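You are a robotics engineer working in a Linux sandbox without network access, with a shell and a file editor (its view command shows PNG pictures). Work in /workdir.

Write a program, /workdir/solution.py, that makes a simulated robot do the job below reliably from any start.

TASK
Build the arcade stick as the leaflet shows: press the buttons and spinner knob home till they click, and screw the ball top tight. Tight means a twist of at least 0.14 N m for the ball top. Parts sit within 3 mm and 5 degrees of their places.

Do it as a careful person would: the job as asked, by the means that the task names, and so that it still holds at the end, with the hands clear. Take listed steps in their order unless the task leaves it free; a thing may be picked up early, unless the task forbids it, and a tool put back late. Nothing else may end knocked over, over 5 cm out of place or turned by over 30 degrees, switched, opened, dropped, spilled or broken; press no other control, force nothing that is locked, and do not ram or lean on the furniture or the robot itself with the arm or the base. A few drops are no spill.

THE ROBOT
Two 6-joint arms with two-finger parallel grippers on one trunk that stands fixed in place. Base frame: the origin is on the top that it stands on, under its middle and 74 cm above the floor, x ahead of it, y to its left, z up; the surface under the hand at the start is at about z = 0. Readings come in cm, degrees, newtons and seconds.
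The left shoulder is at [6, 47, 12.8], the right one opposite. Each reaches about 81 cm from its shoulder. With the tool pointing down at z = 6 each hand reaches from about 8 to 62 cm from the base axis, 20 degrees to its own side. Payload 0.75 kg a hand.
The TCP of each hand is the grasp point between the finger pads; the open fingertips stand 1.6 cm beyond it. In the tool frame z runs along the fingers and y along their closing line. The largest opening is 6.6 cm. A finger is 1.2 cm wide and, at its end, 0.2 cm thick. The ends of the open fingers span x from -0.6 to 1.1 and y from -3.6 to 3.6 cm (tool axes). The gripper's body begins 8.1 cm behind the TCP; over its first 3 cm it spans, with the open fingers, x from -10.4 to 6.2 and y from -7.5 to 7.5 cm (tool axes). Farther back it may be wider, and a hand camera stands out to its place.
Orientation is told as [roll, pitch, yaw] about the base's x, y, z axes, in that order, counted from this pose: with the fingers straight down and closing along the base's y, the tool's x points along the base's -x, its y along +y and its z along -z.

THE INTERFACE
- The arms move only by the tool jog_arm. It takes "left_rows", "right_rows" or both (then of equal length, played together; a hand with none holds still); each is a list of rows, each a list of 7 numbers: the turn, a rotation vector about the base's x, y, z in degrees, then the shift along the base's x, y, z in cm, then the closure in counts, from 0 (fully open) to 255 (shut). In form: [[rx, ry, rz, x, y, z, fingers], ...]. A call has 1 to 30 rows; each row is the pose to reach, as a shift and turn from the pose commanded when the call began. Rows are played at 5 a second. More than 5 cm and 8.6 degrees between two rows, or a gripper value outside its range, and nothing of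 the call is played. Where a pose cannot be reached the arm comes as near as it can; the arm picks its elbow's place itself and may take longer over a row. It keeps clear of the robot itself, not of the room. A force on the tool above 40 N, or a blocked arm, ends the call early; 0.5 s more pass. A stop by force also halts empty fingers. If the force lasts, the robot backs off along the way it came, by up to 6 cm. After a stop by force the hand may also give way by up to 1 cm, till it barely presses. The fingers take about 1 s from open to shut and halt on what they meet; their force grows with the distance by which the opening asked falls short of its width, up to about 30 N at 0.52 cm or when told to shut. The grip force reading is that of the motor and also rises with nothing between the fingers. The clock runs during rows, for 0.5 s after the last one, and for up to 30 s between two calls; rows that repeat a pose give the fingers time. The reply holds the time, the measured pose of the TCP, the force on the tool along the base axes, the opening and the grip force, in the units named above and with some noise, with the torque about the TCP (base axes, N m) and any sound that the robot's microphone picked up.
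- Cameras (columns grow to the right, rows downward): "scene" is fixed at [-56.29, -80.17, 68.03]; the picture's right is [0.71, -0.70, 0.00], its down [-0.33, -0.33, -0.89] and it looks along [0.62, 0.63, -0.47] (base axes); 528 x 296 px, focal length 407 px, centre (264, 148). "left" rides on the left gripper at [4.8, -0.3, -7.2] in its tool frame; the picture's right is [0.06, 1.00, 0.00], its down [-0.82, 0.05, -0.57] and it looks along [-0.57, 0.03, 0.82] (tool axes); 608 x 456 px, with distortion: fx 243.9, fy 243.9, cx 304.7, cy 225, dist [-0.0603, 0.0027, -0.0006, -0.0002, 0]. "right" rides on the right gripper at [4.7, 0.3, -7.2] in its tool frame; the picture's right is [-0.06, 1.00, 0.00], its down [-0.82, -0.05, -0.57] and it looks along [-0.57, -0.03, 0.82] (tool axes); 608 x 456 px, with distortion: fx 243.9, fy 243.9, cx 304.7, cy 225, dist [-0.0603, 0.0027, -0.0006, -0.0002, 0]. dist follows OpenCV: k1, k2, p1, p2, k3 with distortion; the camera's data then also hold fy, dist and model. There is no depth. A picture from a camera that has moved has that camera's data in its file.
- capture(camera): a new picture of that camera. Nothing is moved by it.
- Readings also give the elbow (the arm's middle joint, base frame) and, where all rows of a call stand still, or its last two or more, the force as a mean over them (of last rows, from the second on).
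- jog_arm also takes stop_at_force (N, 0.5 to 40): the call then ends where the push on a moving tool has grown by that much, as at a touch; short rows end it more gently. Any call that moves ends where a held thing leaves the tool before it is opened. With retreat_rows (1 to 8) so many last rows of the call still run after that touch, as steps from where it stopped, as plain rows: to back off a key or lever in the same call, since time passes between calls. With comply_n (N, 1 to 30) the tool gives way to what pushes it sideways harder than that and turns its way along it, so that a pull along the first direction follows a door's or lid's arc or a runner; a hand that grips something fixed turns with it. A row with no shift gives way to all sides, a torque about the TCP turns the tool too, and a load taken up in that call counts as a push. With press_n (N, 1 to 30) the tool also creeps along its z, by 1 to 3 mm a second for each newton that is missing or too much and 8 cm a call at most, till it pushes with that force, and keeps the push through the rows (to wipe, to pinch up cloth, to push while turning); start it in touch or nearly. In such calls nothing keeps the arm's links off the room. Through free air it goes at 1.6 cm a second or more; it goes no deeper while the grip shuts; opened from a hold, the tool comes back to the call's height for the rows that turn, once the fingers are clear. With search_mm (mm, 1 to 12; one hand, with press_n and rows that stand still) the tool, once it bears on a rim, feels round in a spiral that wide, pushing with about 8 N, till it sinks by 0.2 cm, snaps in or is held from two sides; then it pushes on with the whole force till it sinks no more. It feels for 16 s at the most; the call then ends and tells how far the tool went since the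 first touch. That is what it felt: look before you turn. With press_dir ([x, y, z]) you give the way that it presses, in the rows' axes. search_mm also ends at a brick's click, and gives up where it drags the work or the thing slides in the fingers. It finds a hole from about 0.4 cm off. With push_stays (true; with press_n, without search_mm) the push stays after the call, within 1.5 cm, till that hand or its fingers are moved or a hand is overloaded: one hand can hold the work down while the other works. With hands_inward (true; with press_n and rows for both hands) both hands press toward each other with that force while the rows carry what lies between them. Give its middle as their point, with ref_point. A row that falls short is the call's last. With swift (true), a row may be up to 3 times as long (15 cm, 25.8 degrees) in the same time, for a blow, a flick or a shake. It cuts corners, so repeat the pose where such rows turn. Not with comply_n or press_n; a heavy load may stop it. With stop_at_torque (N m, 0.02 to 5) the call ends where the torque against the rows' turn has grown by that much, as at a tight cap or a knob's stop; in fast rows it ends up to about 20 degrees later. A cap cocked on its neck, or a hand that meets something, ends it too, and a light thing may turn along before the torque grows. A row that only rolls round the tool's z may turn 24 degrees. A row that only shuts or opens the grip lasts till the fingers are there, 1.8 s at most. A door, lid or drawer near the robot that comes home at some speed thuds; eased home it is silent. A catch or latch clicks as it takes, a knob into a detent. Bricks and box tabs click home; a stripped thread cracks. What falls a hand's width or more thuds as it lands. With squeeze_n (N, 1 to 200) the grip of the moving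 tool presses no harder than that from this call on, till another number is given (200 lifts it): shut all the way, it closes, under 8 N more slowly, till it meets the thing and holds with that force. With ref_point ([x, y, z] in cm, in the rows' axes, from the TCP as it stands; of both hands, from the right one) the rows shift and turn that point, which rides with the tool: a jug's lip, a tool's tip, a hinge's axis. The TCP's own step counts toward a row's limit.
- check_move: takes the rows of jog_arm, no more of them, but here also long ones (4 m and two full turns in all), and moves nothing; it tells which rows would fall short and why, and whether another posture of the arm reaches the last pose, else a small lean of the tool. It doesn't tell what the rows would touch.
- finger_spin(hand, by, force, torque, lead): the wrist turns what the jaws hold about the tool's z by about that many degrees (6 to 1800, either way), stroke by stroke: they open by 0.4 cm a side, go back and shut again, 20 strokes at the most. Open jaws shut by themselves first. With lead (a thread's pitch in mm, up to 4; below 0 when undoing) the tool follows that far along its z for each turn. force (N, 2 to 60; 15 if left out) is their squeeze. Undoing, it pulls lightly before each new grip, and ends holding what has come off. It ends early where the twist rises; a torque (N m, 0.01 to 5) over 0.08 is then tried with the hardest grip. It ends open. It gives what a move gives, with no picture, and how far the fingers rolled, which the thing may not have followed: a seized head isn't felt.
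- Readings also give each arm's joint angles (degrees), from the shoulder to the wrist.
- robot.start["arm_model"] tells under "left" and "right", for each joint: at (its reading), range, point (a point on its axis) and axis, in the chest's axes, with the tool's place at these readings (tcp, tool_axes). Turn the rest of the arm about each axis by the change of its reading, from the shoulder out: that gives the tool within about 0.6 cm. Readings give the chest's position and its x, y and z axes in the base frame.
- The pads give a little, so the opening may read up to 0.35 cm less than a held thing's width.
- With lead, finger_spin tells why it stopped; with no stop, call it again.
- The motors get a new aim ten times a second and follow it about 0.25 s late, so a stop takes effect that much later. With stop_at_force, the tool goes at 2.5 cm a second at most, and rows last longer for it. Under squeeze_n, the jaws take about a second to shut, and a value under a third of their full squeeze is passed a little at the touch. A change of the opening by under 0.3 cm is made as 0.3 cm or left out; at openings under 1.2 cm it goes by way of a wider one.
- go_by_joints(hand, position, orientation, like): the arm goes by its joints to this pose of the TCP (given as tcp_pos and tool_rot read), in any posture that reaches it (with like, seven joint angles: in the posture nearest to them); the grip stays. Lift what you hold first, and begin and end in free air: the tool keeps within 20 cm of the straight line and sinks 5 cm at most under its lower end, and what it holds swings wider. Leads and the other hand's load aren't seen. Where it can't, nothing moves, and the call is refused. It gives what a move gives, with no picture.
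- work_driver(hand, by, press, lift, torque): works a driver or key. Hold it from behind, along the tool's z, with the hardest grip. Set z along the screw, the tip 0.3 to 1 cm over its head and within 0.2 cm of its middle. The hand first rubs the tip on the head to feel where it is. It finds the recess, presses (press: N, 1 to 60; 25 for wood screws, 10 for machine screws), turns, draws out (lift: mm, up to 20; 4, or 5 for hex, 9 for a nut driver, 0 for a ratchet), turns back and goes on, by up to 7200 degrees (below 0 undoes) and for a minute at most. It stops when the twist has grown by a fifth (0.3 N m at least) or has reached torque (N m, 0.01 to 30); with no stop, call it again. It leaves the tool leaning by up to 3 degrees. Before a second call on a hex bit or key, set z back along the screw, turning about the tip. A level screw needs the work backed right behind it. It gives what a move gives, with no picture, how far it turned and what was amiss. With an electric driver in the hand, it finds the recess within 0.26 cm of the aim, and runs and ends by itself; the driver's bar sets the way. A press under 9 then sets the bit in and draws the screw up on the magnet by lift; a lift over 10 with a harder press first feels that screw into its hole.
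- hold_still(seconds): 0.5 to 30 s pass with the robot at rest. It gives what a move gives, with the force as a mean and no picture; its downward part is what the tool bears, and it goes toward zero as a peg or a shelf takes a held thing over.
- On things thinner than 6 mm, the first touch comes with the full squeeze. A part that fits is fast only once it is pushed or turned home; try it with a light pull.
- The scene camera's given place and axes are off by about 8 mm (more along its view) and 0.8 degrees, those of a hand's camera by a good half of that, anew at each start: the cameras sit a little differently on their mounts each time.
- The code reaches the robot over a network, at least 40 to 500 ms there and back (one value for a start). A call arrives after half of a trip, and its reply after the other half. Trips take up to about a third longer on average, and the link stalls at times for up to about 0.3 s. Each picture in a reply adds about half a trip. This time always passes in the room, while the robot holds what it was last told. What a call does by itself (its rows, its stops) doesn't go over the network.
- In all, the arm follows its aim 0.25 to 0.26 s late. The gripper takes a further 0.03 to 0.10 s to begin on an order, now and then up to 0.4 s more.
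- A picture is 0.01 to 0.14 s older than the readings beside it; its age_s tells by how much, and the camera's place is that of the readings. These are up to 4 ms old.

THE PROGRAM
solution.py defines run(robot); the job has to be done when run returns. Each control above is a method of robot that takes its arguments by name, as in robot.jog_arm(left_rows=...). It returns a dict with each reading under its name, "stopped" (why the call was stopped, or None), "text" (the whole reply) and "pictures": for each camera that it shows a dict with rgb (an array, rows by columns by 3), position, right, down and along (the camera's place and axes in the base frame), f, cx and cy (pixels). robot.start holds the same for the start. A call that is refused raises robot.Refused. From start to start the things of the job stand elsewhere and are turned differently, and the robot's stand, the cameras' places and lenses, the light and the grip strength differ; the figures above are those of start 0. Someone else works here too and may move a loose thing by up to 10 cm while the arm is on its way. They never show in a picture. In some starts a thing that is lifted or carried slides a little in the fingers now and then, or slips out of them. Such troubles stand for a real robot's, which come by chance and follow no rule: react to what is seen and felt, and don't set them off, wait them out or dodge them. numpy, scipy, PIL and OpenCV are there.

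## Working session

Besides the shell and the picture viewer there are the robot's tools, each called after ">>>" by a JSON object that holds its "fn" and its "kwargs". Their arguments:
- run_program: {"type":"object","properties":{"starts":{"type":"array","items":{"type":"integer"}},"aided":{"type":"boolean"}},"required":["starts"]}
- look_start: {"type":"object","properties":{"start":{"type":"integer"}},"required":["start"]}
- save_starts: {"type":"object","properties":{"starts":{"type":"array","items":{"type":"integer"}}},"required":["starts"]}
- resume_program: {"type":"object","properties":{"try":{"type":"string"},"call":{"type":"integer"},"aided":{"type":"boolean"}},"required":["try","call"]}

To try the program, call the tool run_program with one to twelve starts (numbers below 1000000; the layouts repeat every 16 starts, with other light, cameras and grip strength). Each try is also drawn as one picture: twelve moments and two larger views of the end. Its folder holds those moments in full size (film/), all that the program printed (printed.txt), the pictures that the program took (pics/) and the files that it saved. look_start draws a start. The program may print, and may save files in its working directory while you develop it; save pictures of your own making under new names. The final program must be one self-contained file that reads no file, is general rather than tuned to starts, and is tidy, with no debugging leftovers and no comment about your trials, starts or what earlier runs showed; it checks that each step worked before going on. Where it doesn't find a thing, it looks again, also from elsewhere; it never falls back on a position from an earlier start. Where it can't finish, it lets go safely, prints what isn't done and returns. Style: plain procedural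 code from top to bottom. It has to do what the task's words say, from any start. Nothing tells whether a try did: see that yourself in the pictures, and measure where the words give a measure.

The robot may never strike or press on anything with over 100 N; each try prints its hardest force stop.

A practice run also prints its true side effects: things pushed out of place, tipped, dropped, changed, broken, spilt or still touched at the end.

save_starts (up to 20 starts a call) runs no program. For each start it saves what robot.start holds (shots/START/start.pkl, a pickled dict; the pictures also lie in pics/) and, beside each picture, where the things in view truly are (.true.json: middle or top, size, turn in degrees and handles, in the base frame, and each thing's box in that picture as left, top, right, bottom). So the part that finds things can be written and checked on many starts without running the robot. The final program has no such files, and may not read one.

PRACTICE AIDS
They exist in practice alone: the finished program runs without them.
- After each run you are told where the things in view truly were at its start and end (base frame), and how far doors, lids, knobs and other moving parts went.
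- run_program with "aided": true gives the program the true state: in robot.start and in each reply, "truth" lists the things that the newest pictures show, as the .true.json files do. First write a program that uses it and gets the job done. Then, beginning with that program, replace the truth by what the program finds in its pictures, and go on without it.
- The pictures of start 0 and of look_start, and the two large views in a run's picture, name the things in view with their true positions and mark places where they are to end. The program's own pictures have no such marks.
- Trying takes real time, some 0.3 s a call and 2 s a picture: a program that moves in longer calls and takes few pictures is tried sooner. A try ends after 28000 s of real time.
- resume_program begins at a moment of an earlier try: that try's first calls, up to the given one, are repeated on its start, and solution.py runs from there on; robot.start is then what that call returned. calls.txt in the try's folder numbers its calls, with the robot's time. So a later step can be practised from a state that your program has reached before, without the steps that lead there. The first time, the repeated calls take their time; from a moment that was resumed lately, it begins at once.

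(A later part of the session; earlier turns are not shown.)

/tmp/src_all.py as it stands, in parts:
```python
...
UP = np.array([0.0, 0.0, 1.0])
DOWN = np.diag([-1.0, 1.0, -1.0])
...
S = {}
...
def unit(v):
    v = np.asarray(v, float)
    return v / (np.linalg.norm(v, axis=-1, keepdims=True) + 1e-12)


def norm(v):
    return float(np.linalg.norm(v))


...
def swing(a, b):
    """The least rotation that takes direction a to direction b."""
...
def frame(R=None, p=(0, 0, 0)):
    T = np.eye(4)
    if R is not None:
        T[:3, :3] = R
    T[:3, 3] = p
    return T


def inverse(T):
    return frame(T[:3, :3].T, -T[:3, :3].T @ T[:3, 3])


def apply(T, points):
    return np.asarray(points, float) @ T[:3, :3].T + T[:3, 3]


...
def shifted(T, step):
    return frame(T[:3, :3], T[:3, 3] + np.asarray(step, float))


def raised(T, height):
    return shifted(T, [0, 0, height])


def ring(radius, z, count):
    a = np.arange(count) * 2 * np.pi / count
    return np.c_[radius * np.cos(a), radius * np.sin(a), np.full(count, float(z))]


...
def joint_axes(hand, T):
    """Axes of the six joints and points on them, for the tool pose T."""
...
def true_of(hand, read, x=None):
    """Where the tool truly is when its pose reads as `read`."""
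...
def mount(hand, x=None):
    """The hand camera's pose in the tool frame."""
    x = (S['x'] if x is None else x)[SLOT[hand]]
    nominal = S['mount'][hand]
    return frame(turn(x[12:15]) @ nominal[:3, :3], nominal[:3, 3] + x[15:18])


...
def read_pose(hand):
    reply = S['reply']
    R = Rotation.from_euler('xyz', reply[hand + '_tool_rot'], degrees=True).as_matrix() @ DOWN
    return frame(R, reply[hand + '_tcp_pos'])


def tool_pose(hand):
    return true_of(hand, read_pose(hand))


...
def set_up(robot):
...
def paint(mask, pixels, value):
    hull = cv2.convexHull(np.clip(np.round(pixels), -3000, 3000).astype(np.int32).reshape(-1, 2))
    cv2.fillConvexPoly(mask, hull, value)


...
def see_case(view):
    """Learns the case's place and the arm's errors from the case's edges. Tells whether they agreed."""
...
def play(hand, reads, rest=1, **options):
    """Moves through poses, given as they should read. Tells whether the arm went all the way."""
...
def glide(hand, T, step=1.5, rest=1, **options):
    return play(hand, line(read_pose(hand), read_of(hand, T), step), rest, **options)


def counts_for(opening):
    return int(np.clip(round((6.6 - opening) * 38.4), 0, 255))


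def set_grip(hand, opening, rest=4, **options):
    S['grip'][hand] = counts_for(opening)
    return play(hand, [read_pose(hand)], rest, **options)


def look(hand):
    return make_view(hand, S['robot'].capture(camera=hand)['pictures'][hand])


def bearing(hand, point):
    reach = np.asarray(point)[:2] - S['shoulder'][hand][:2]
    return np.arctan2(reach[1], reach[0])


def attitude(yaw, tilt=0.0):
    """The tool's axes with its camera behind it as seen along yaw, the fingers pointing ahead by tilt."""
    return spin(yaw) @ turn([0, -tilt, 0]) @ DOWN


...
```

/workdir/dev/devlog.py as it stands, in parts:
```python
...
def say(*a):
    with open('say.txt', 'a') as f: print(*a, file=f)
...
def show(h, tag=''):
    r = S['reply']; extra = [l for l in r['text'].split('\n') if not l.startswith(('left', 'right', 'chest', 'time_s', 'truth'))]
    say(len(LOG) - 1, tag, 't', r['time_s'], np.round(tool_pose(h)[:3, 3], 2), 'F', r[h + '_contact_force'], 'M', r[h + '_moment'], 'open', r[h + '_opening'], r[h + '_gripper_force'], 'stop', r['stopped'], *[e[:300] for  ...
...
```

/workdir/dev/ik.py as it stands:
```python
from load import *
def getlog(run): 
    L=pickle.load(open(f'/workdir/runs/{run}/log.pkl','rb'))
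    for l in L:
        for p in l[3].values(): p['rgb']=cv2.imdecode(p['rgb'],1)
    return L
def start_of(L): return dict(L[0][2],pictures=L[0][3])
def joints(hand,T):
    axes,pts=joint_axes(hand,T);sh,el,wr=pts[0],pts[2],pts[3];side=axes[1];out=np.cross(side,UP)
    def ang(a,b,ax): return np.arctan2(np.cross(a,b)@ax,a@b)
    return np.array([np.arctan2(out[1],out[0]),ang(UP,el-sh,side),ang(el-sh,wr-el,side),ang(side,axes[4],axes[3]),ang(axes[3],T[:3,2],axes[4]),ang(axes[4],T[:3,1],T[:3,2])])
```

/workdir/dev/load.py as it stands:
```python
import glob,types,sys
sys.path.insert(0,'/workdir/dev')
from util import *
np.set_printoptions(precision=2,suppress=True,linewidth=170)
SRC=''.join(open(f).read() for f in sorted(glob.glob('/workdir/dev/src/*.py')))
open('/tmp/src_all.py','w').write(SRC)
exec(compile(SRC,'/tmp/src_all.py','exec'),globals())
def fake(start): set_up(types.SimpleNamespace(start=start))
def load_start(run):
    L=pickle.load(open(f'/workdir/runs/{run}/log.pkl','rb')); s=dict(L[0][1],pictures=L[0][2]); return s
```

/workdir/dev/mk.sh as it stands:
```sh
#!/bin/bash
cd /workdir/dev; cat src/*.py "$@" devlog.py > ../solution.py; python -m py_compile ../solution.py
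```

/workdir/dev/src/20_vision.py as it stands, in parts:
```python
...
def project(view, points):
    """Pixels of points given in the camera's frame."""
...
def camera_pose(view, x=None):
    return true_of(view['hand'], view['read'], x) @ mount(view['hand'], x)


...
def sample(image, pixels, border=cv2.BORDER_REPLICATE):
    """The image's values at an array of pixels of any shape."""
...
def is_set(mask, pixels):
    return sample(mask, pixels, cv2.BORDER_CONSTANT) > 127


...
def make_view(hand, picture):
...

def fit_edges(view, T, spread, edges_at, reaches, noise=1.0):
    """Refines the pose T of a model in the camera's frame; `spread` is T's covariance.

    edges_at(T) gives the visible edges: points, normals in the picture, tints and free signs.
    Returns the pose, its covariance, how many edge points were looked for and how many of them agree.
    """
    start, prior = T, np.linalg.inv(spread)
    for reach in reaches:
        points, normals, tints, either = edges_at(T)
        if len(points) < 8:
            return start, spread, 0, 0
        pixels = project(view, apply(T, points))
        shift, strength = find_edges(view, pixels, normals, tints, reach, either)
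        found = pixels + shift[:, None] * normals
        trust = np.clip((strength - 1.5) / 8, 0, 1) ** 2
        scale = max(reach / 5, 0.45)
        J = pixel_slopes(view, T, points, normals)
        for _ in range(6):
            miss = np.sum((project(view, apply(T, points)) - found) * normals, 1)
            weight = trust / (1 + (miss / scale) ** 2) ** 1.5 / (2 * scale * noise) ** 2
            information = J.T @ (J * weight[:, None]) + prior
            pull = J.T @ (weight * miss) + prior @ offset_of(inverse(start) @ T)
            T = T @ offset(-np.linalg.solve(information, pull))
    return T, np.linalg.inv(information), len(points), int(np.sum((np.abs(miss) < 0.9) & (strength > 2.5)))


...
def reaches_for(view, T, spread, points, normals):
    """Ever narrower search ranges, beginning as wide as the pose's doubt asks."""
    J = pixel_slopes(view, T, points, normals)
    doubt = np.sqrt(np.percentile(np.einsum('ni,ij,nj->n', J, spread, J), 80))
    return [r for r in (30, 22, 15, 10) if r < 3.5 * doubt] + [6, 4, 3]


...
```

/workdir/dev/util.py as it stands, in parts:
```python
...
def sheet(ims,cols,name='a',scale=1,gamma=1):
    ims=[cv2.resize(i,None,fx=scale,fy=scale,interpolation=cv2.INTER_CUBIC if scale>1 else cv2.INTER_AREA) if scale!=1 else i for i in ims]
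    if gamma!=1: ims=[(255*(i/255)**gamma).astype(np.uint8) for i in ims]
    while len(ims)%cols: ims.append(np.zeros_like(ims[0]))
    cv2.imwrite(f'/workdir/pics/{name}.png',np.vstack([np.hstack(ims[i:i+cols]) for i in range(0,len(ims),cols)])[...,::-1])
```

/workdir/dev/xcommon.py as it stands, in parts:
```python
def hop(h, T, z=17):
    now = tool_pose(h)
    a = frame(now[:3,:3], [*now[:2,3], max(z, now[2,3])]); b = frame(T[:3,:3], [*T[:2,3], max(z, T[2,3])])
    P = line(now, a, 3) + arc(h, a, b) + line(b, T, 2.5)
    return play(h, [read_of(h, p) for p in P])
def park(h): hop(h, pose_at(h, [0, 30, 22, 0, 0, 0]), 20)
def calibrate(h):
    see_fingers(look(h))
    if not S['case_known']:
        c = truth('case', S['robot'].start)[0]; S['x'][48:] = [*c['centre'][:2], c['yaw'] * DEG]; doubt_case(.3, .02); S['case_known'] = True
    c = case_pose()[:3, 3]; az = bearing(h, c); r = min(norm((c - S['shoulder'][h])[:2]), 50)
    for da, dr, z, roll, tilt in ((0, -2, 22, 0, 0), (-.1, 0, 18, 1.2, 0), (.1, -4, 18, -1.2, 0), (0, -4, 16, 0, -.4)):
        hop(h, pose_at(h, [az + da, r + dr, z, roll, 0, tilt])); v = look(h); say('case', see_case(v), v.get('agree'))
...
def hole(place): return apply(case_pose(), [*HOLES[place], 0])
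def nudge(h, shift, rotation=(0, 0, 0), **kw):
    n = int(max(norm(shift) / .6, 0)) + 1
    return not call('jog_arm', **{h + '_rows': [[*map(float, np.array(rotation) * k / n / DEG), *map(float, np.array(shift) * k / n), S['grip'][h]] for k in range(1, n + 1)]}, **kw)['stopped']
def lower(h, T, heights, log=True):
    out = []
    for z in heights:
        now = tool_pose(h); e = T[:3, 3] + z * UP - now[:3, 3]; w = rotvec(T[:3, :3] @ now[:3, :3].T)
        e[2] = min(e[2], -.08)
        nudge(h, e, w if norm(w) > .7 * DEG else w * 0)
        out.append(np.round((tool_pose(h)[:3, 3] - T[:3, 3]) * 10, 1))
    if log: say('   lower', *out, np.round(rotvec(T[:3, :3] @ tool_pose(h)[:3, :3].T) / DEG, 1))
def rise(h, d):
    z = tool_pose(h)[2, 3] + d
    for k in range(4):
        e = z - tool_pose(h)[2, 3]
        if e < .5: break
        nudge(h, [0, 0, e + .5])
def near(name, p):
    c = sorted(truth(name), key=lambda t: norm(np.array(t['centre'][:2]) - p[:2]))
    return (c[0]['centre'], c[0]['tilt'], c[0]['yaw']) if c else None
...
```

```bash
cd /workdir; cut -c1-420 runs/009_start0/say.txt
```

```text
case True (316, 307)
case True (366, 358)
case True (333, 328)
case True (282, 275)
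   lower [ 0.  -1.  13.8] [1.  0.5 6.2] [-0.5 -0.5  2.6] [-0.6 -0.1 -0.1] [ 0.1 -0.2 -0.2]
18 gripped t 31.8 [ 25.84 -18.9    2.87] F [0.8, 1.1, 5.9] M [-0.02, 0.1, 0.01] open 3.15 29.6 stop None
True (156, 137)
   lower [-0.2  0.1 16.7] [0.1 0.2 9.8] [-0.6 -0.7  5.5] [-0.1 -0.3  2.9] [-0.1  0.1  1.2] [ 0.3  0.  -0.3]
([26.9, -8.1, 6.9], 1, 179.0) [27.11 -8.32  5.5 ]
30 down t 44.6 [27.09 -8.3   8.36] F [0.6, 1.1, 1.5] M [-0.11, 0.0, -0.01] open 3.15 29.8 stop None
31 down t 45.5 [27.11 -8.34  8.31] F [-1.2, -1.9, 8.5] M [-0.09, 0.01, 0.01] open 3.15 30.0 stop None
32 down t 46.3 [27.06 -8.46  8.15] F [-3.3, -5.9, 14.1] M [-0.19, -0.01, -0.02] open 3.15 30.4 stop None
33 down t 47.2 [27.05 -8.46  8.15] F [-4.6, -8.3, 16.7] M [-0.2, 0.04, -0.03] open 3.15 29.7 stop None
34 down t 48.0 [27.06 -8.43  8.1 ] F [-4.2, -8.0, 18.7] M [-0.19, -0.02, -0.02] open 3.15 29.9 stop None
35 down t 48.9 [27.06 -8.43  8.08] F [-4.0, -8.1, 21.5] M [-0.18, -0.01, -0.02] open 3.15 29.8 stop None
([26.9, -8.2, 6.6], 5, 179.0)
37 open t 51.0 [27.13 -8.34  7.12] F [0.4, 0.2, 7.8] M [-0.16, -0.09, -0.06] open 3.88 0.2 stop None
([26.8, -8.3, 6.3], 11, 179.0)
([26.8, -8.3, 6.3], 11, 179.0)
   lower [ 1.2  1.7 22.1] [ 0.2 -0.1 12.6] [ 0.5  0.3 10. ] [-1.   0.4 -0. ]
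45 above t 60.1 [27.17 -8.29  9.4 ] F [1.1, 1.5, 0.1] M [-0.1, 0.04, 0.01] open 0.0 23.7 stop None
46 press5 t 62.2 [27.01 -8.18  9.08] F [0.8, 1.7, 5.3] M [-0.04, -0.03, -0.02] open 0.0 23.2 stop None
47 press10 t 64.3 [26.99 -7.93  9.02] F [-0.2, -0.3, 15.3] M [-0.2, 0.07, 0.04] open 0.0 22.9 stop None
48 press15 t 66.3 [26.99 -7.91  9.02] F [-0.8, -0.7, 16.6] M [-0.24, 0.08, 0.03] open 0.0 23.5 stop None
49 press20 t 68.4 [27.   -7.91  9.02] F [-3.0, -4.5, 22.0] M [-0.29, 0.13, 0.04] open 0.0 23.0 stop None
50 press28 t 70.5 [27.19 -7.76  9.05] F [-2.0, -5.5, 29.1] M [-0.36, 0.16, 0.05] open 0.0 23.8 stop None
52 up t 74.6 [26.9  -8.34 13.41] F [0.4, 0.6, -2.1] M [0.1, 0.01, 0.0] open 0.0 23.3 stop None
([26.8, -8.2, 6.2], 9, -180.0)
   lower [-1.1  0.5 14.7] [-0.1  0.7  6.2] [-0.4 -0.2  2.1] [-0.1 -0.1 -0.2] [-0.1  0.2 -0.2]
61 gripped t 86.0 [ 35.86 -19.27   2.78] F [0.3, 0.5, 1.3] M [-0.07, 0.06, -0.03] open 0.0 22.7 stop None
True (158, 146)
   lower [ 1.4 -0.6 16. ] [-0.1  0.4  9.5] [-0.7 -0.1  5.8] [-0.5  0.1  2.4] [-0.5  0.1  2.1] [-0.1  0.2  0. ]
([26.8, -8.2, 6.2], 9, -180.0) [31.   -8.29  5.5 ]
73 press4 t 100.6 [30.95 -8.22  6.52] F [-0.1, 0.1, 0.3] M [-0.07, 0.04, -0.02] open 0.0 23.0 stop None
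([26.8, -8.2, 6.2], 9, -180.0)
75 open t 107.3 [31.1  -8.35  6.47] F [1.5, 1.5, 6.6] M [-0.19, -0.03, -0.04] open 1.67 0.0 stop None
([26.8, -8.2, 6.2], 9, -180.0)
([26.0, -8.6, 5.1], 0, 179.0)
   lower [ 1.   2.4 19.3] [ 0.1  0.1 11.5] [ 0.2 -0.7  7.6] [-0.5  0.3 -0.1]
83 above t 116.5 [31.02 -8.36  9.16] F [2.0, 3.9, 0.3] M [-0.05, 0.03, 0.01] open 0.0 23.6 stop None
84 press5 t 118.6 [31.07 -8.29  8.13] F [0.8, 0.5, 1.0] M [-0.05, 0.05, -0.01] open 0.0 23.7 stop None
85 press10 t 120.7 [31.06 -8.29  6.71] F [-2.0, -5.0, 15.1] M [-0.14, 0.02, 0.02] open 0.0 23.6 stop None
86 press15 t 122.8 [31.06 -8.3   6.71] F [-3.2, -6.1, 16.2] M [-0.13, -0.01, 0.02] open 0.0 23.5 stop None
87 press20 t 124.8 [31.06 -8.3   6.7 ] F [-4.6, -7.5, 20.5] M [-0.13, 0.0, -0.04] open 0.0 23.5 stop None
88 press28 t 126.9 [31.05 -8.3   6.7 ] F [-7.2, -11.5, 28.2] M [-0.19, -0.02, 0.01] open 0.0 23.3 stop None
90 up t 131.0 [30.89 -8.43 11.19] F [0.2, 0.4, -1.5] M [0.07, -0.05, -0.03] open 0.0 23.9 stop None
([26.0, -8.6, 5.1], 0, 179.0)
   lower [-1.   0.7 15.1] [0.3 0.9 6.1] [ 0.2 -0.4  1.9] [-0.1 -0.4 -0.3] [-0.2  0.3 -0.5]
99 gripped t 142.8 [ 23.02 -32.09   2.75] F [-0.3, -0.5, 2.3] M [0.05, -0.08, 0.01] open 3.15 29.6 stop None
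False (202, 23)
   lower [ 1.1  0.3 16. ] [0.2 0.1 9.9] [-0.1 -0.   4.8] [0.2 0.1 4. ] [-0.2 -0.1  0.6] [-0.2  0.1 -0. ]
([27.8, -0.4, 6.9], 1, 50.0) [27.65 -0.91  5.5 ]
110 search t 172.4 [27.59 -0.48  7.76] F [2.9, 3.2, 6.3] M [0.16, 0.01, -0.04] open 3.08 30.0 stop None the right tool went since the first touch: [-0.33, 0.2, -0.56]
([27.5, -0.1, 6.8], 0, 52.0)
112 open t 174.5 [27.49 -0.67  7.4 ] F [-0.5, -0.9, 0.5] M [0.03, -0.03, -0.02] open 3.88 0.0 stop None
([27.5, -0.1, 6.8], 0, 53.0)
([27.5, -0.1, 6.8], 0, 53.0)
   lower [-1.7  1.8 20.6] [-0.6  0.3 11.9] [-0.5  0.7 11.8] [-0.6  0.2 -0.2]
120 above t 183.9 [27.86 -0.64  9.58] F [1.2, 4.3, 6.3] M [-0.13, 0.05, -0.01] open 0.0 23.5 stop None
121 press5 t 185.9 [27.85 -0.64  9.58] F [1.2, 3.0, 5.9] M [-0.16, 0.07, -0.01] open 0.0 23.8 stop None
122 press10 t 188.0 [27.86 -0.6   9.58] F [-0.1, 0.2, 11.6] M [-0.15, 0.07, 0.0] open 0.0 23.3 stop None
123 press15 t 190.1 [27.87 -0.55  9.58] F [-1.8, -2.8, 16.1] M [-0.19, 0.06, 0.01] open 0.0 23.9 stop None
124 press20 t 192.1 [27.91 -0.45  9.56] F [-3.3, -2.7, 20.4] M [-0.17, 0.07, 0.03] open 0.0 23.8 stop None
125 press28 t 194.2 [27.98 -0.13  9.59] F [-1.6, -4.7, 29.1] M [-0.22, 0.05, -0.01] open 0.0 23.7 stop None
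127 up t 198.3 [27.76 -0.68 13.81] F [-1.3, -2.3, -2.2] M [0.09, -0.01, -0.05] open 0.0 23.6 stop None
([27.7, 0.5, 6.8], 0, 52.0)
```

```bash
cd /workdir/dev; cat > src/01_parts.py <<'E'
# Each part is a body of revolution: convex pieces, each a list of (radius, height over the part's foot).
SHAPES = {
    'large': (((1.35, 0), (1.45, 0.12), (1.45, 1.6)), ((1.65, 1.6), (1.65, 1.75), (1.45, 1.95)),
              ((1.25, 2.0), (1.25, 2.25), (1.05, 2.4), (0.5, 2.5))),
    'small': (((1.05, 0), (1.15, 0.12), (1.15, 1.6)), ((1.35, 1.6), (1.35, 1.75), (1.15, 1.95)),
              ((0.95, 2.0), (0.95, 2.25), (0.78, 2.4), (0.4, 2.5))),
    'knob': (((1.5, 0), (1.6, 0.1), (1.6, 1.65), (1.45, 1.8)),),
    'sleeve': (((0.65, 0), (0.65, 2.6)),),
    'washer': (((1.9, 0), (1.9, 0.2)),),
    'ball': (tuple((1.75 * np.sin(a), 1.55 - 1.75 * np.cos(a)) for a in np.linspace(0.48, 3.05, 19)),)}
COLOURS = {'red': (1, 0.2, 0.18), 'orange': (1, 0.5, 0.1), 'yellow': (1, 0.8, 0.12), 'green': (0.2, 1, 0.35),
           'blue': (0.2, 0.42, 1), 'white': (1, 1, 1), 'grey': (1, 1, 1)}


E
cat > src/22_outline.py <<'E'
# ---------------------------------------------------------------- a part in the picture

def hulls_of(view, T, kind, count=48):
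    """For each convex piece of a part at T in the camera's frame: its outline's points and their pixels."""
    hulls = []
    for piece in SHAPES[kind]:
        points = np.vstack([ring(radius, z, count) for radius, z in piece])
        pixels = project(view, apply(T, points))
        order = cv2.convexHull(pixels.astype(np.float32), returnPoints=False)[:, 0]
        hulls.append((points[order], pixels[order]))
    return hulls


def outline(view, T, kind):
    """Points all round a part's outline, and the outward normals there in the picture."""
    hulls = hulls_of(view, T, kind)
    outward = [unit((np.roll(pixels, -1, 0) - pixels)[:, ::-1] * [1, -1]) for _, pixels in hulls]
    all_points, all_normals = [], []
    for own, (points, pixels) in enumerate(hulls):
        lengths = np.linalg.norm(np.roll(pixels, -1, 0) - pixels, axis=1) + 1e-9
        ends = np.cumsum(lengths)
        at = np.linspace(0, ends[-1], int(np.clip(ends[-1] / 3, 24, 90)), endpoint=False)
        k = np.searchsorted(ends, at)
        between = points[k] + (np.roll(points, -1, 0) - points)[k] * (1 - (ends[k] - at) / lengths[k])[:, None]
        seen, keep = project(view, apply(T, between)), np.ones(len(at), bool)
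        for other, (_, corners) in enumerate(hulls):
            if other != own:
                keep &= np.einsum('nkc,kc->nk', seen[:, None] - corners, outward[other]).max(1) > 0.3
        all_points.append(between[keep])
        all_normals.append(outward[own][k][keep])
    return np.vstack(all_points), np.vstack(all_normals)


def part_edges(view, T, part, free, close):
    """A part's edges for fit_edges. Once the fit is close, each edge's step of colour is taken from the picture."""
    points, normals = outline(view, T, part['kind'])
    pixels = project(view, apply(T, points))
    ok = is_set(free, pixels)
    points, normals, pixels = points[ok], normals[ok], pixels[ok]
    colour = np.array(COLOURS[part['colour']], float)
    plain = np.ptp(colour) == 0
    tints = np.tile(-unit(colour if plain else colour - colour.mean()), (len(points), 1))
    if close and len(points):
        tints = unit(sample(view['image'], pixels + 2 * normals) - sample(view['image'], pixels - 2 * normals))
    return points, normals, tints, np.full(len(points), plain and not close)


def fit_part(view, T, spread, part, free):
    """Fits a part's outline. Returns its pose in the camera's frame, the covariance, and the share that agrees."""
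    points, normals = outline(view, T, part['kind'])
    reaches = reaches_for(view, T, spread, points, normals)
    rough = fit_edges(view, T, spread, lambda T: part_edges(view, T, part, free, False), reaches)[0]
    T, after, asked, agree = fit_edges(view, T, spread, lambda T: part_edges(view, T, part, free, True), (2.5, 2), rough)
    return T, after, agree / max(asked, 0.5 * len(points))


E
python - <<'E'
s=open('/workdir/dev/src/20_vision.py').read()
s=s.replace("def fit_edges(view, T, spread, edges_at, reaches, noise=1.0):","def fit_edges(view, T, spread, edges_at, reaches, guess=None):")
s=s.replace("    start, prior = T, np.linalg.inv(spread)\n","    start, prior = T, np.linalg.inv(spread)\n    T = T if guess is None else guess\n")
s=s.replace("/ (2 * scale * noise) ** 2","/ (2 * scale) ** 2")
open('/workdir/dev/src/20_vision.py','w').write(s)
E
cat >> ik.py <<'E'
def views(run):
    L=getlog(run);fake(start_of(L));V={}
    for n,(name,kw,r,p,st) in enumerate(L):
        if name=='capture':
            S['x'],S['P']=st['x'].copy(),st['P'].copy();h=kw['camera'];v=make_view(h,p[h]);v['x'],v['P']=st['x'].copy(),st['P'].copy();v['truth']=r.get('truth');v['reply']=S['reply'];V[n]=v
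        elif name!='start' and 'time_s' in r and 'left_tcp_pos' in r: S['reply']=r
    return V
def use(v): S['x'],S['P']=v['x'].copy(),v['P'].copy();S['reply']=v['reply']
def draw(v,T,kind,size=360,w=None,extra=None):
    pts,_=outline(v,T,kind);px=project(v,apply(T,pts));c=(px.max(0)+px.min(0))/2;k=(w or 1.3)*np.ptp(px,axis=0).max()/2;s=size/2/k
    M=np.array([[s,0,size/2-s*c[0]],[0,s,size/2-s*c[1]]]);im=cv2.warpAffine(v['rgb'],M,(size,size),flags=cv2.INTER_CUBIC);im=(255*(im/255)**.65).astype(np.uint8)
    for q in px: cv2.circle(im,tuple(int(a*16) for a in M@[*q,1]),16,(0,255,0),-1,cv2.LINE_AA,4)
    if extra is not None:
        for q in extra: cv2.circle(im,tuple(int(a*16) for a in M@[*q,1]),16,(255,0,255),-1,cv2.LINE_AA,4)
    return im
E
cat > t6.py <<'E'
from ik import *
V=views('009_start0');print(list(V));ims=[];ALL=np.full((456,608),255,np.uint8)
for n,col in ((12,'blue'),(17,'blue'),(21,'blue'),(23,'blue'),(29,'blue'),(98,'green'),(103,'green'),(109,'green')):
    if n not in V: n=min(V,key=lambda k:abs(k-n))
    v=V[n];use(v);part=dict(kind='large',colour=col)
    if v['opening']<3.3:
        T=inverse(mount('right'))@frame(DOWN,[0,0,2.85]);sp=np.diag(np.square([.03,.1,.01,.3,.1,.3]))
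    else:
        tp=true_of('right',v['read']);T=inverse(camera_pose(v))@frame(None,[*tp[:2,3],0]);sp=np.diag(np.square([.01,.01,.01,.4,.4,.3]))
    T2,a,sh=fit_part(v,T,sp,part,ALL);H=mount('right')@T2
    print(n,round(sh,2),'hand',H[:3,3],H[:3,2],'world',(camera_pose(v)@T2)[:3,3],np.sqrt(np.diag(a)));ims.append(draw(v,T2,'large',440))
sheet(ims,4)
E
python t6.py
```

```text
[2, 4, 6, 8, 10, 12, 17, 21, 23, 29, 36, 38, 42, 53, 55, 60, 64, 66, 72, 74, 76, 80, 91, 93, 98, 101, 103, 109, 111, 113, 117, 128]
12 0.81 hand [ 0.08 -0.29  6.99] [-0.02 -0.   -1.  ] world [ 26.24 -18.99  -0.07] [0.01 0.01 0.01 0.02 0.03 0.05]
17 0.93 hand [-0.02 -0.38  2.81] [-0. -0. -1.] world [ 26.2  -19.04   0.08] [0.01 0.01 0.01 0.01 0.01 0.02]
21 0.81 hand [0.04 0.01 2.7 ] [-0.03 -0.   -1.  ] world [ 25.64 -19.28   3.72] [0.01 0.01 0.01 0.02 0.01 0.02]
23 0.8 hand [ 0.05 -0.01  2.66] [-0.  0. -1.] world [27.42 -7.8   9.2 ] [0.01 0.01 0.01 0.02 0.01 0.02]
29 0.8 hand [0.01 0.   2.74] [ 0.01 -0.   -1.  ] world [27.13 -8.24  5.79] [0.01 0.01 0.01 0.02 0.01 0.03]
98 0.75 hand [-0.15 -0.28  2.84] [-0.01 -0.   -1.  ] world [ 23.42 -32.08   0.03] [0.01 0.01 0.01 0.02 0.02 0.03]
103 0.85 hand [-0.11 -0.01  2.63] [-0.03  0.   -1.  ] world [28.21 -0.58  8.56] [0.01 0.02 0.01 0.02 0.01 0.02]
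109 0.79 hand [-0.11 -0.01  2.6 ] [-0.02  0.   -1.  ] world [28.   -0.56  5.84] [0.01 0.02 0.01 0.02 0.01 0.02]
```

View /workdir/pics/a.png

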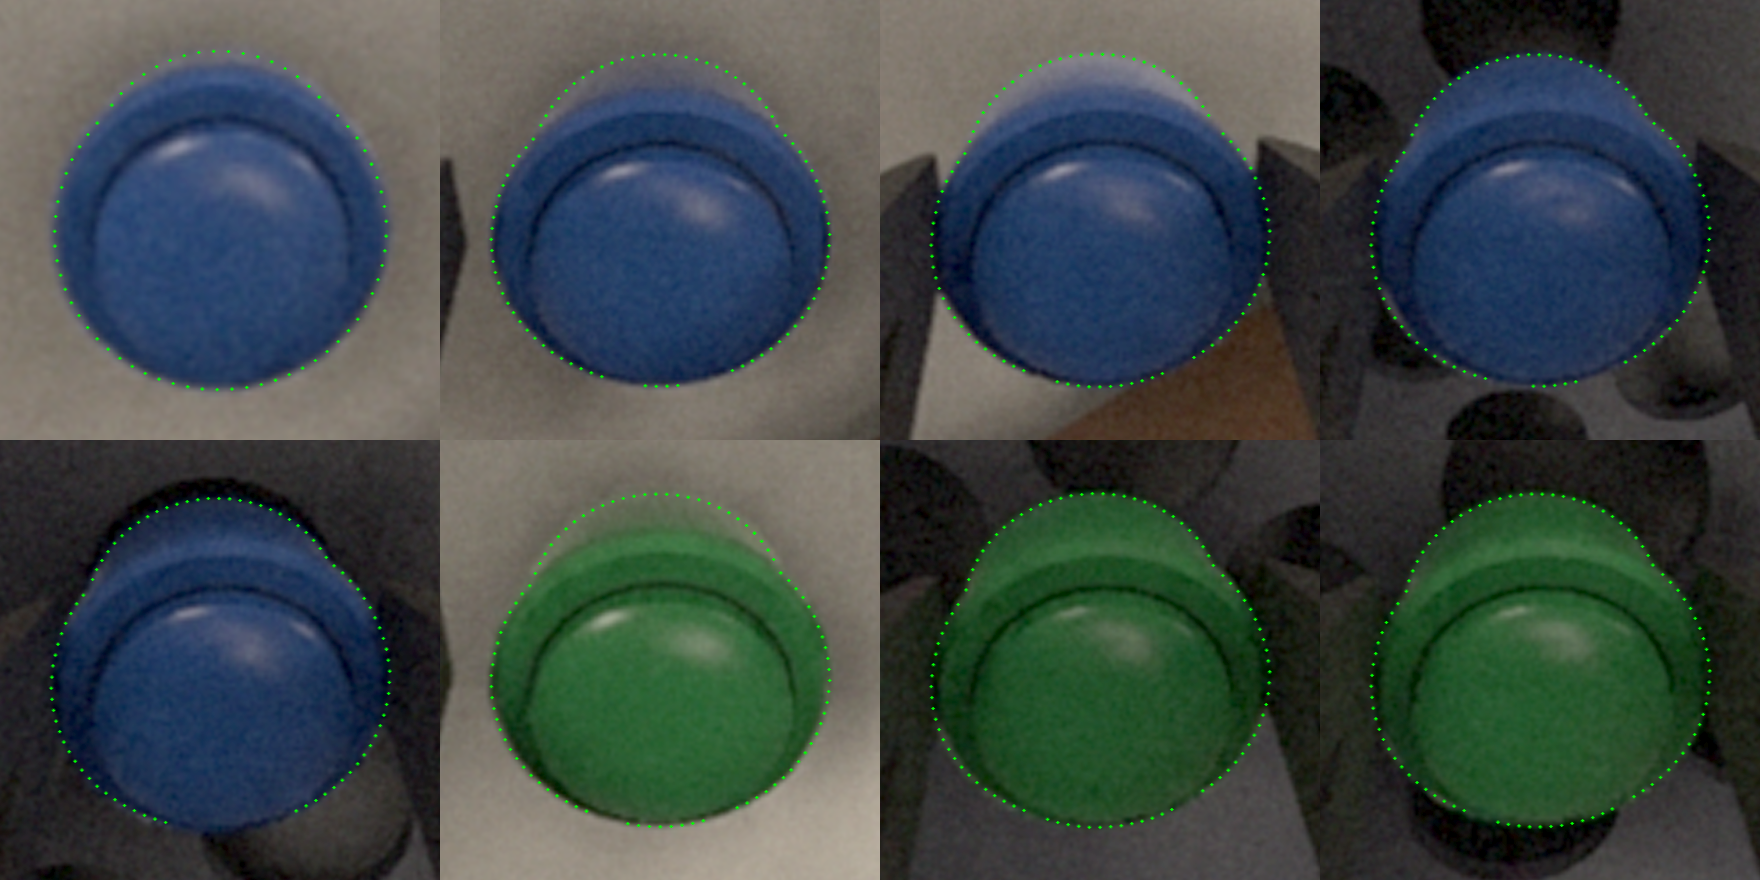

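```bash
cd /workdir/dev; python - <<'E'
from ik import *
for run in ('006_start0','009_start0'):
    L=getlog(run);keys={}
    for n,l in enumerate(L):
        for k in l[2]: keys.setdefault(k,[]).append(n)
    print({k:v for k,v in keys.items() if len(v)<20})
V=views('009_start0')
sheet([V[n]['rgb'][70:290,195:415] for n in (29,36,38,42,53,76,80,91)],4,scale=2,gamma=.6)
E
sed -n 60,68p ../runs/006_start0/calls.txt | cut -c1-250
```

```text
{'arm_model': [0], "left joints allow a turn about the tool's z of": [1]}
{'arm_model': [0], "left joints allow a turn about the tool's z of": [1], 'the right tool went since the first touch': [110]}
60 73.8 s jog_arm
61 74.7 s jog_arm
62 75.6 s jog_arm
63 77.5 s jog_arm
64 79.3 s jog_arm
65 81.2 s jog_arm
66 82.9 s jog_arm
67 83.0 s capture
68 86.6 s jog_arm
```

View /workdir/pics/a.png

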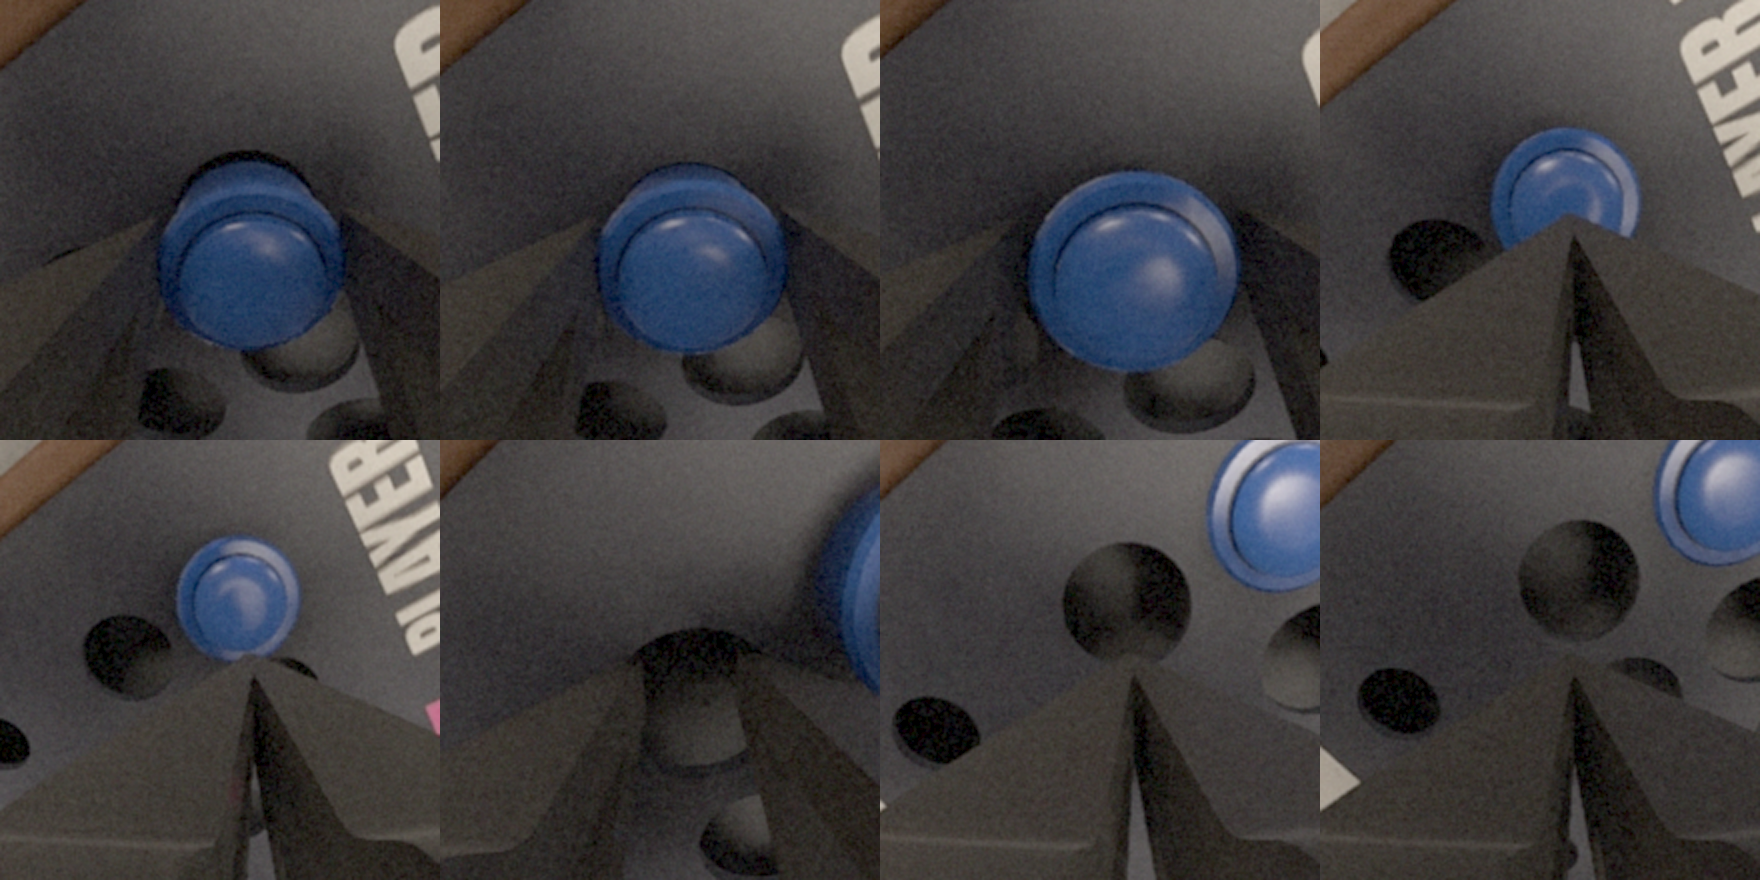

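```bash
cd /workdir/dev; cat >> xcommon.py <<'E'
ALL = np.full((456, 608), 255, np.uint8)
KP = np.array([43, 265, 227, 10, 37, 10.])
def push_way(h):
    T = read_pose(h); axes, points = joint_axes(h, T)
    J = np.cross(axes, T[:3, 3] + 1.6 * T[:3, 2] - points)
    return unit(J.T @ (J @ -UP / KP))
def vpick(h, part, xy, z, width, z0=0, roll=0, tilt=0, squeeze=200):
    T = frame(attitude(bearing(h, xy) + roll, tilt), [*xy, z0 + z]); S['grip'][h] = counts_for(width)
    hop(h, raised(T, 4)); v = look(h); xy = np.array(near(part['name'], np.array(xy))[0][:2])
    P, _, sh = fit_part(v, inverse(camera_pose(v)) @ frame(None, [*xy, z0]), np.diag(np.square([.01, .01, .01, .4, .4, .15])), part, v['free'])
    P = camera_pose(v) @ P; say('seen', P[:3, 3], sh, xy)
    T = frame(attitude(bearing(h, xy) + roll, tilt), [*P[:2, 3], z0 + z]); T = T @ frame(None, [-.2, 0, 0])
    if norm(T[:2, 3] - tool_pose(h)[:2, 3]) > 1: glide(h, raised(T, 3))
    lower(h, T, (1.8, .8, .3, 0)); look(h)
    set_grip(h, 0, 6, squeeze_n=squeeze); show(h, 'gripped'); G = inverse(tool_pose(h)) @ frame(None, [*tool_pose(h)[:2, 3], z0]); G[0, 3] += .2; look(h); rise(h, 3); look(h)
    return G
def inhand(h, part, G, sd=(.03, .03, .03, .15, .15, .08)):
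    v = look(h); free = v['free'].copy(); T = inverse(mount(h)) @ G
    for _, px in hulls_of(v, T, part['kind']): paint(v['free'], px, 0)
    ok = see_case(v); T, a, sh = fit_part(v, inverse(mount(h)) @ G, np.diag(np.square(sd)), part, ALL); G2 = mount(h) @ T
    say('   inhand', ok, v.get('agree'), round(sh, 2), G[:3, 3], G2[:3, 3], G2[:3, 2], 'world', (tool_pose(h) @ G2)[:3, 3], near(part['name'], tool_pose(h)[:3, 3]))
    return G2
def tool_for(R, G, p):
    R = swing(R @ G[:3, 2], UP) @ R
    return frame(R, p - R @ G[:3, 3])
E
cat > x7.py <<'E'
def run(robot):
    set_up(robot)
    park('left'); h = 'right'; calibrate(h)
    for xy, col, place, mode in (((25.9, -18.9), 'blue', ('near', 3), 0), ((35.9, -19.2), 'red', ('far', 3), 1), ((23.1, -32.0), 'green', ('near', 1), 2)):
        part = dict(kind='large', colour=col, name='large')
        G = vpick(h, part, xy, 2.9, 4.8)
        p = hole(place); R = attitude(bearing(h, p))
        hop(h, raised(tool_for(R, G, p), 2.8)); G1 = inhand(h, part, G)
        lower(h, tool_for(R, G1, hole(place)), (1.6, 1)); G1 = inhand(h, part, G); p = hole(place); T = tool_for(R, G1, p)
        if mode == 2: T = shifted(T, [.25, .1, 0])
        lower(h, T, (.6, .35, .2)); inhand(h, part, G); say(p, T[:3, 3])
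        if mode == 0:
            for k in range(6):
                nudge(h, [0, 0, -.2]); show(h, 'down')
        elif mode == 1:
            nudge(h, [0, 0, -1.2], stop_at_force=6); show(h, 'stop6')
        else:
            play(h, [read_pose(h)], 3, press_n=4, search_mm=4); show(h, 'search')
        look(h); say(near('large', p))
        set_grip(h, 3.9); show(h, 'open'); look(h); say(near('large', p))
        rise(h, 2.5); set_grip(h, 0, 6); look(h); c = near('large', p); say(c)
        T = frame(R, [*p[:2], c[0][2] + 1.25 + 1.6]) @ frame(None, [-.4, 0, 0])
        lower(h, T, (1.8, .8, .3)); show(h, 'above')
        for f in (5, 10, 15, 20, 25, 30):
            play(h, [read_pose(h)], 6, press_n=f, press_dir=list(push_way(h))); show(h, 'press%d' % f)
        rise(h, 4); show(h, 'up'); look(h); say(near('large', p))
        S['fitted'][place] = part
        if mode == 0:
            R2 = attitude(bearing(h, p), .6); hop(h, frame(R2, p + [0, 0, 3.2] - 1.5 * R2[:, 2] + 2 * R2[:, 0] * [1,1,0]), 12); set_grip(h, 6.6); look(h)
E
./mk.sh xcommon.py x7.py
```

```text
(no output)
```

>>> {"fn": "run_program", "kwargs": {"starts": [0], "aided": true}}

```text
start 0: the program ran to its end; ended at 202 s after 140 calls; force stops 0; side effects: none; picture: runs/010_start0/film.png
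truly, at the start (base frame, cm): arcade stick case middle [29.8, 2.0, 4.6], turned -90.0 degrees; shaft sleeve middle [27.0, 23.0, 1.3], turned 143.0 degrees; dust washer middle [36.9, 33.2, 2.1], turned -113.0 degrees; large arcade button middle [35.9, -19.2, 1.2], turned -164.0 degrees; large arcade button middle [12.8, -3.4, 1.2], turned 25.0 degrees; large arcade button middle [52.4, -26.3, 1.2], turned 15.0 degrees; large arcade button middle [25.9, -18.9, 1.2], turned 171.0 degrees; large arcade button middle [4.1, -30.6, 1.2], turned -28.0 degrees; large arcade button middle [43.6, 7.7, 1.2], turned 101.0 degrees; large arcade button middle [23.1, -32.0, 1.2], turned 27.0 degrees; large arcade button middle [38.1, -33.2, 1.2], turned 86.0 degrees; small arcade button middle [10.9, 29.5, 1.2], turned -159.0 degrees; small arcade button middle [26.7, 35.3, 1.2], turned -54.0 degrees; small arcade button middle [47.1, 31.3, 1.2], turned -7.0 degrees; small arcade button middle [12.0, 11.3, 1.2], turned -17.0 degrees; spinner knob middle [51.2, 43.3, 0.9], turned 29.0 degrees
truly, at the end (base frame, cm): arcade stick case middle [29.8, 2.0, 4.6], turned -90.0 degrees; shaft sleeve middle [27.0, 23.0, 1.3], turned 143.0 degrees; dust washer middle [36.9, 33.2, 2.1], turned -113.0 degrees; large arcade button middle [30.8, -8.3, 5.1], turned -148.0 degrees; large arcade button middle [12.8, -3.4, 1.2], turned 25.0 degrees; large arcade button middle [52.4, -26.3, 1.2], turned 15.0 degrees; large arcade button middle [26.9, -8.2, 5.1], turned 164.0 degrees; large arcade button middle [4.1, -30.6, 1.2], turned -28.0 degrees; large arcade button middle [43.6, 7.7, 1.2], turned 101.0 degrees; large arcade button middle [27.5, -0.9, 5.1], turned 55.0 degrees; large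 arcade button middle [38.1, -33.2, 1.2], turned 86.0 degrees; small arcade button middle [10.9, 29.5, 1.2], turned -159.0 degrees; small arcade button middle [26.7, 35.3, 1.2], turned -54.0 degrees; small arcade button middle [47.1, 31.3, 1.2], turned -7.0 degrees; small arcade button middle [12.0, 11.3, 1.2], turned -17.0 degrees; spinner knob middle [51.2, 43.3, 0.9], turned 29.0 degrees
```

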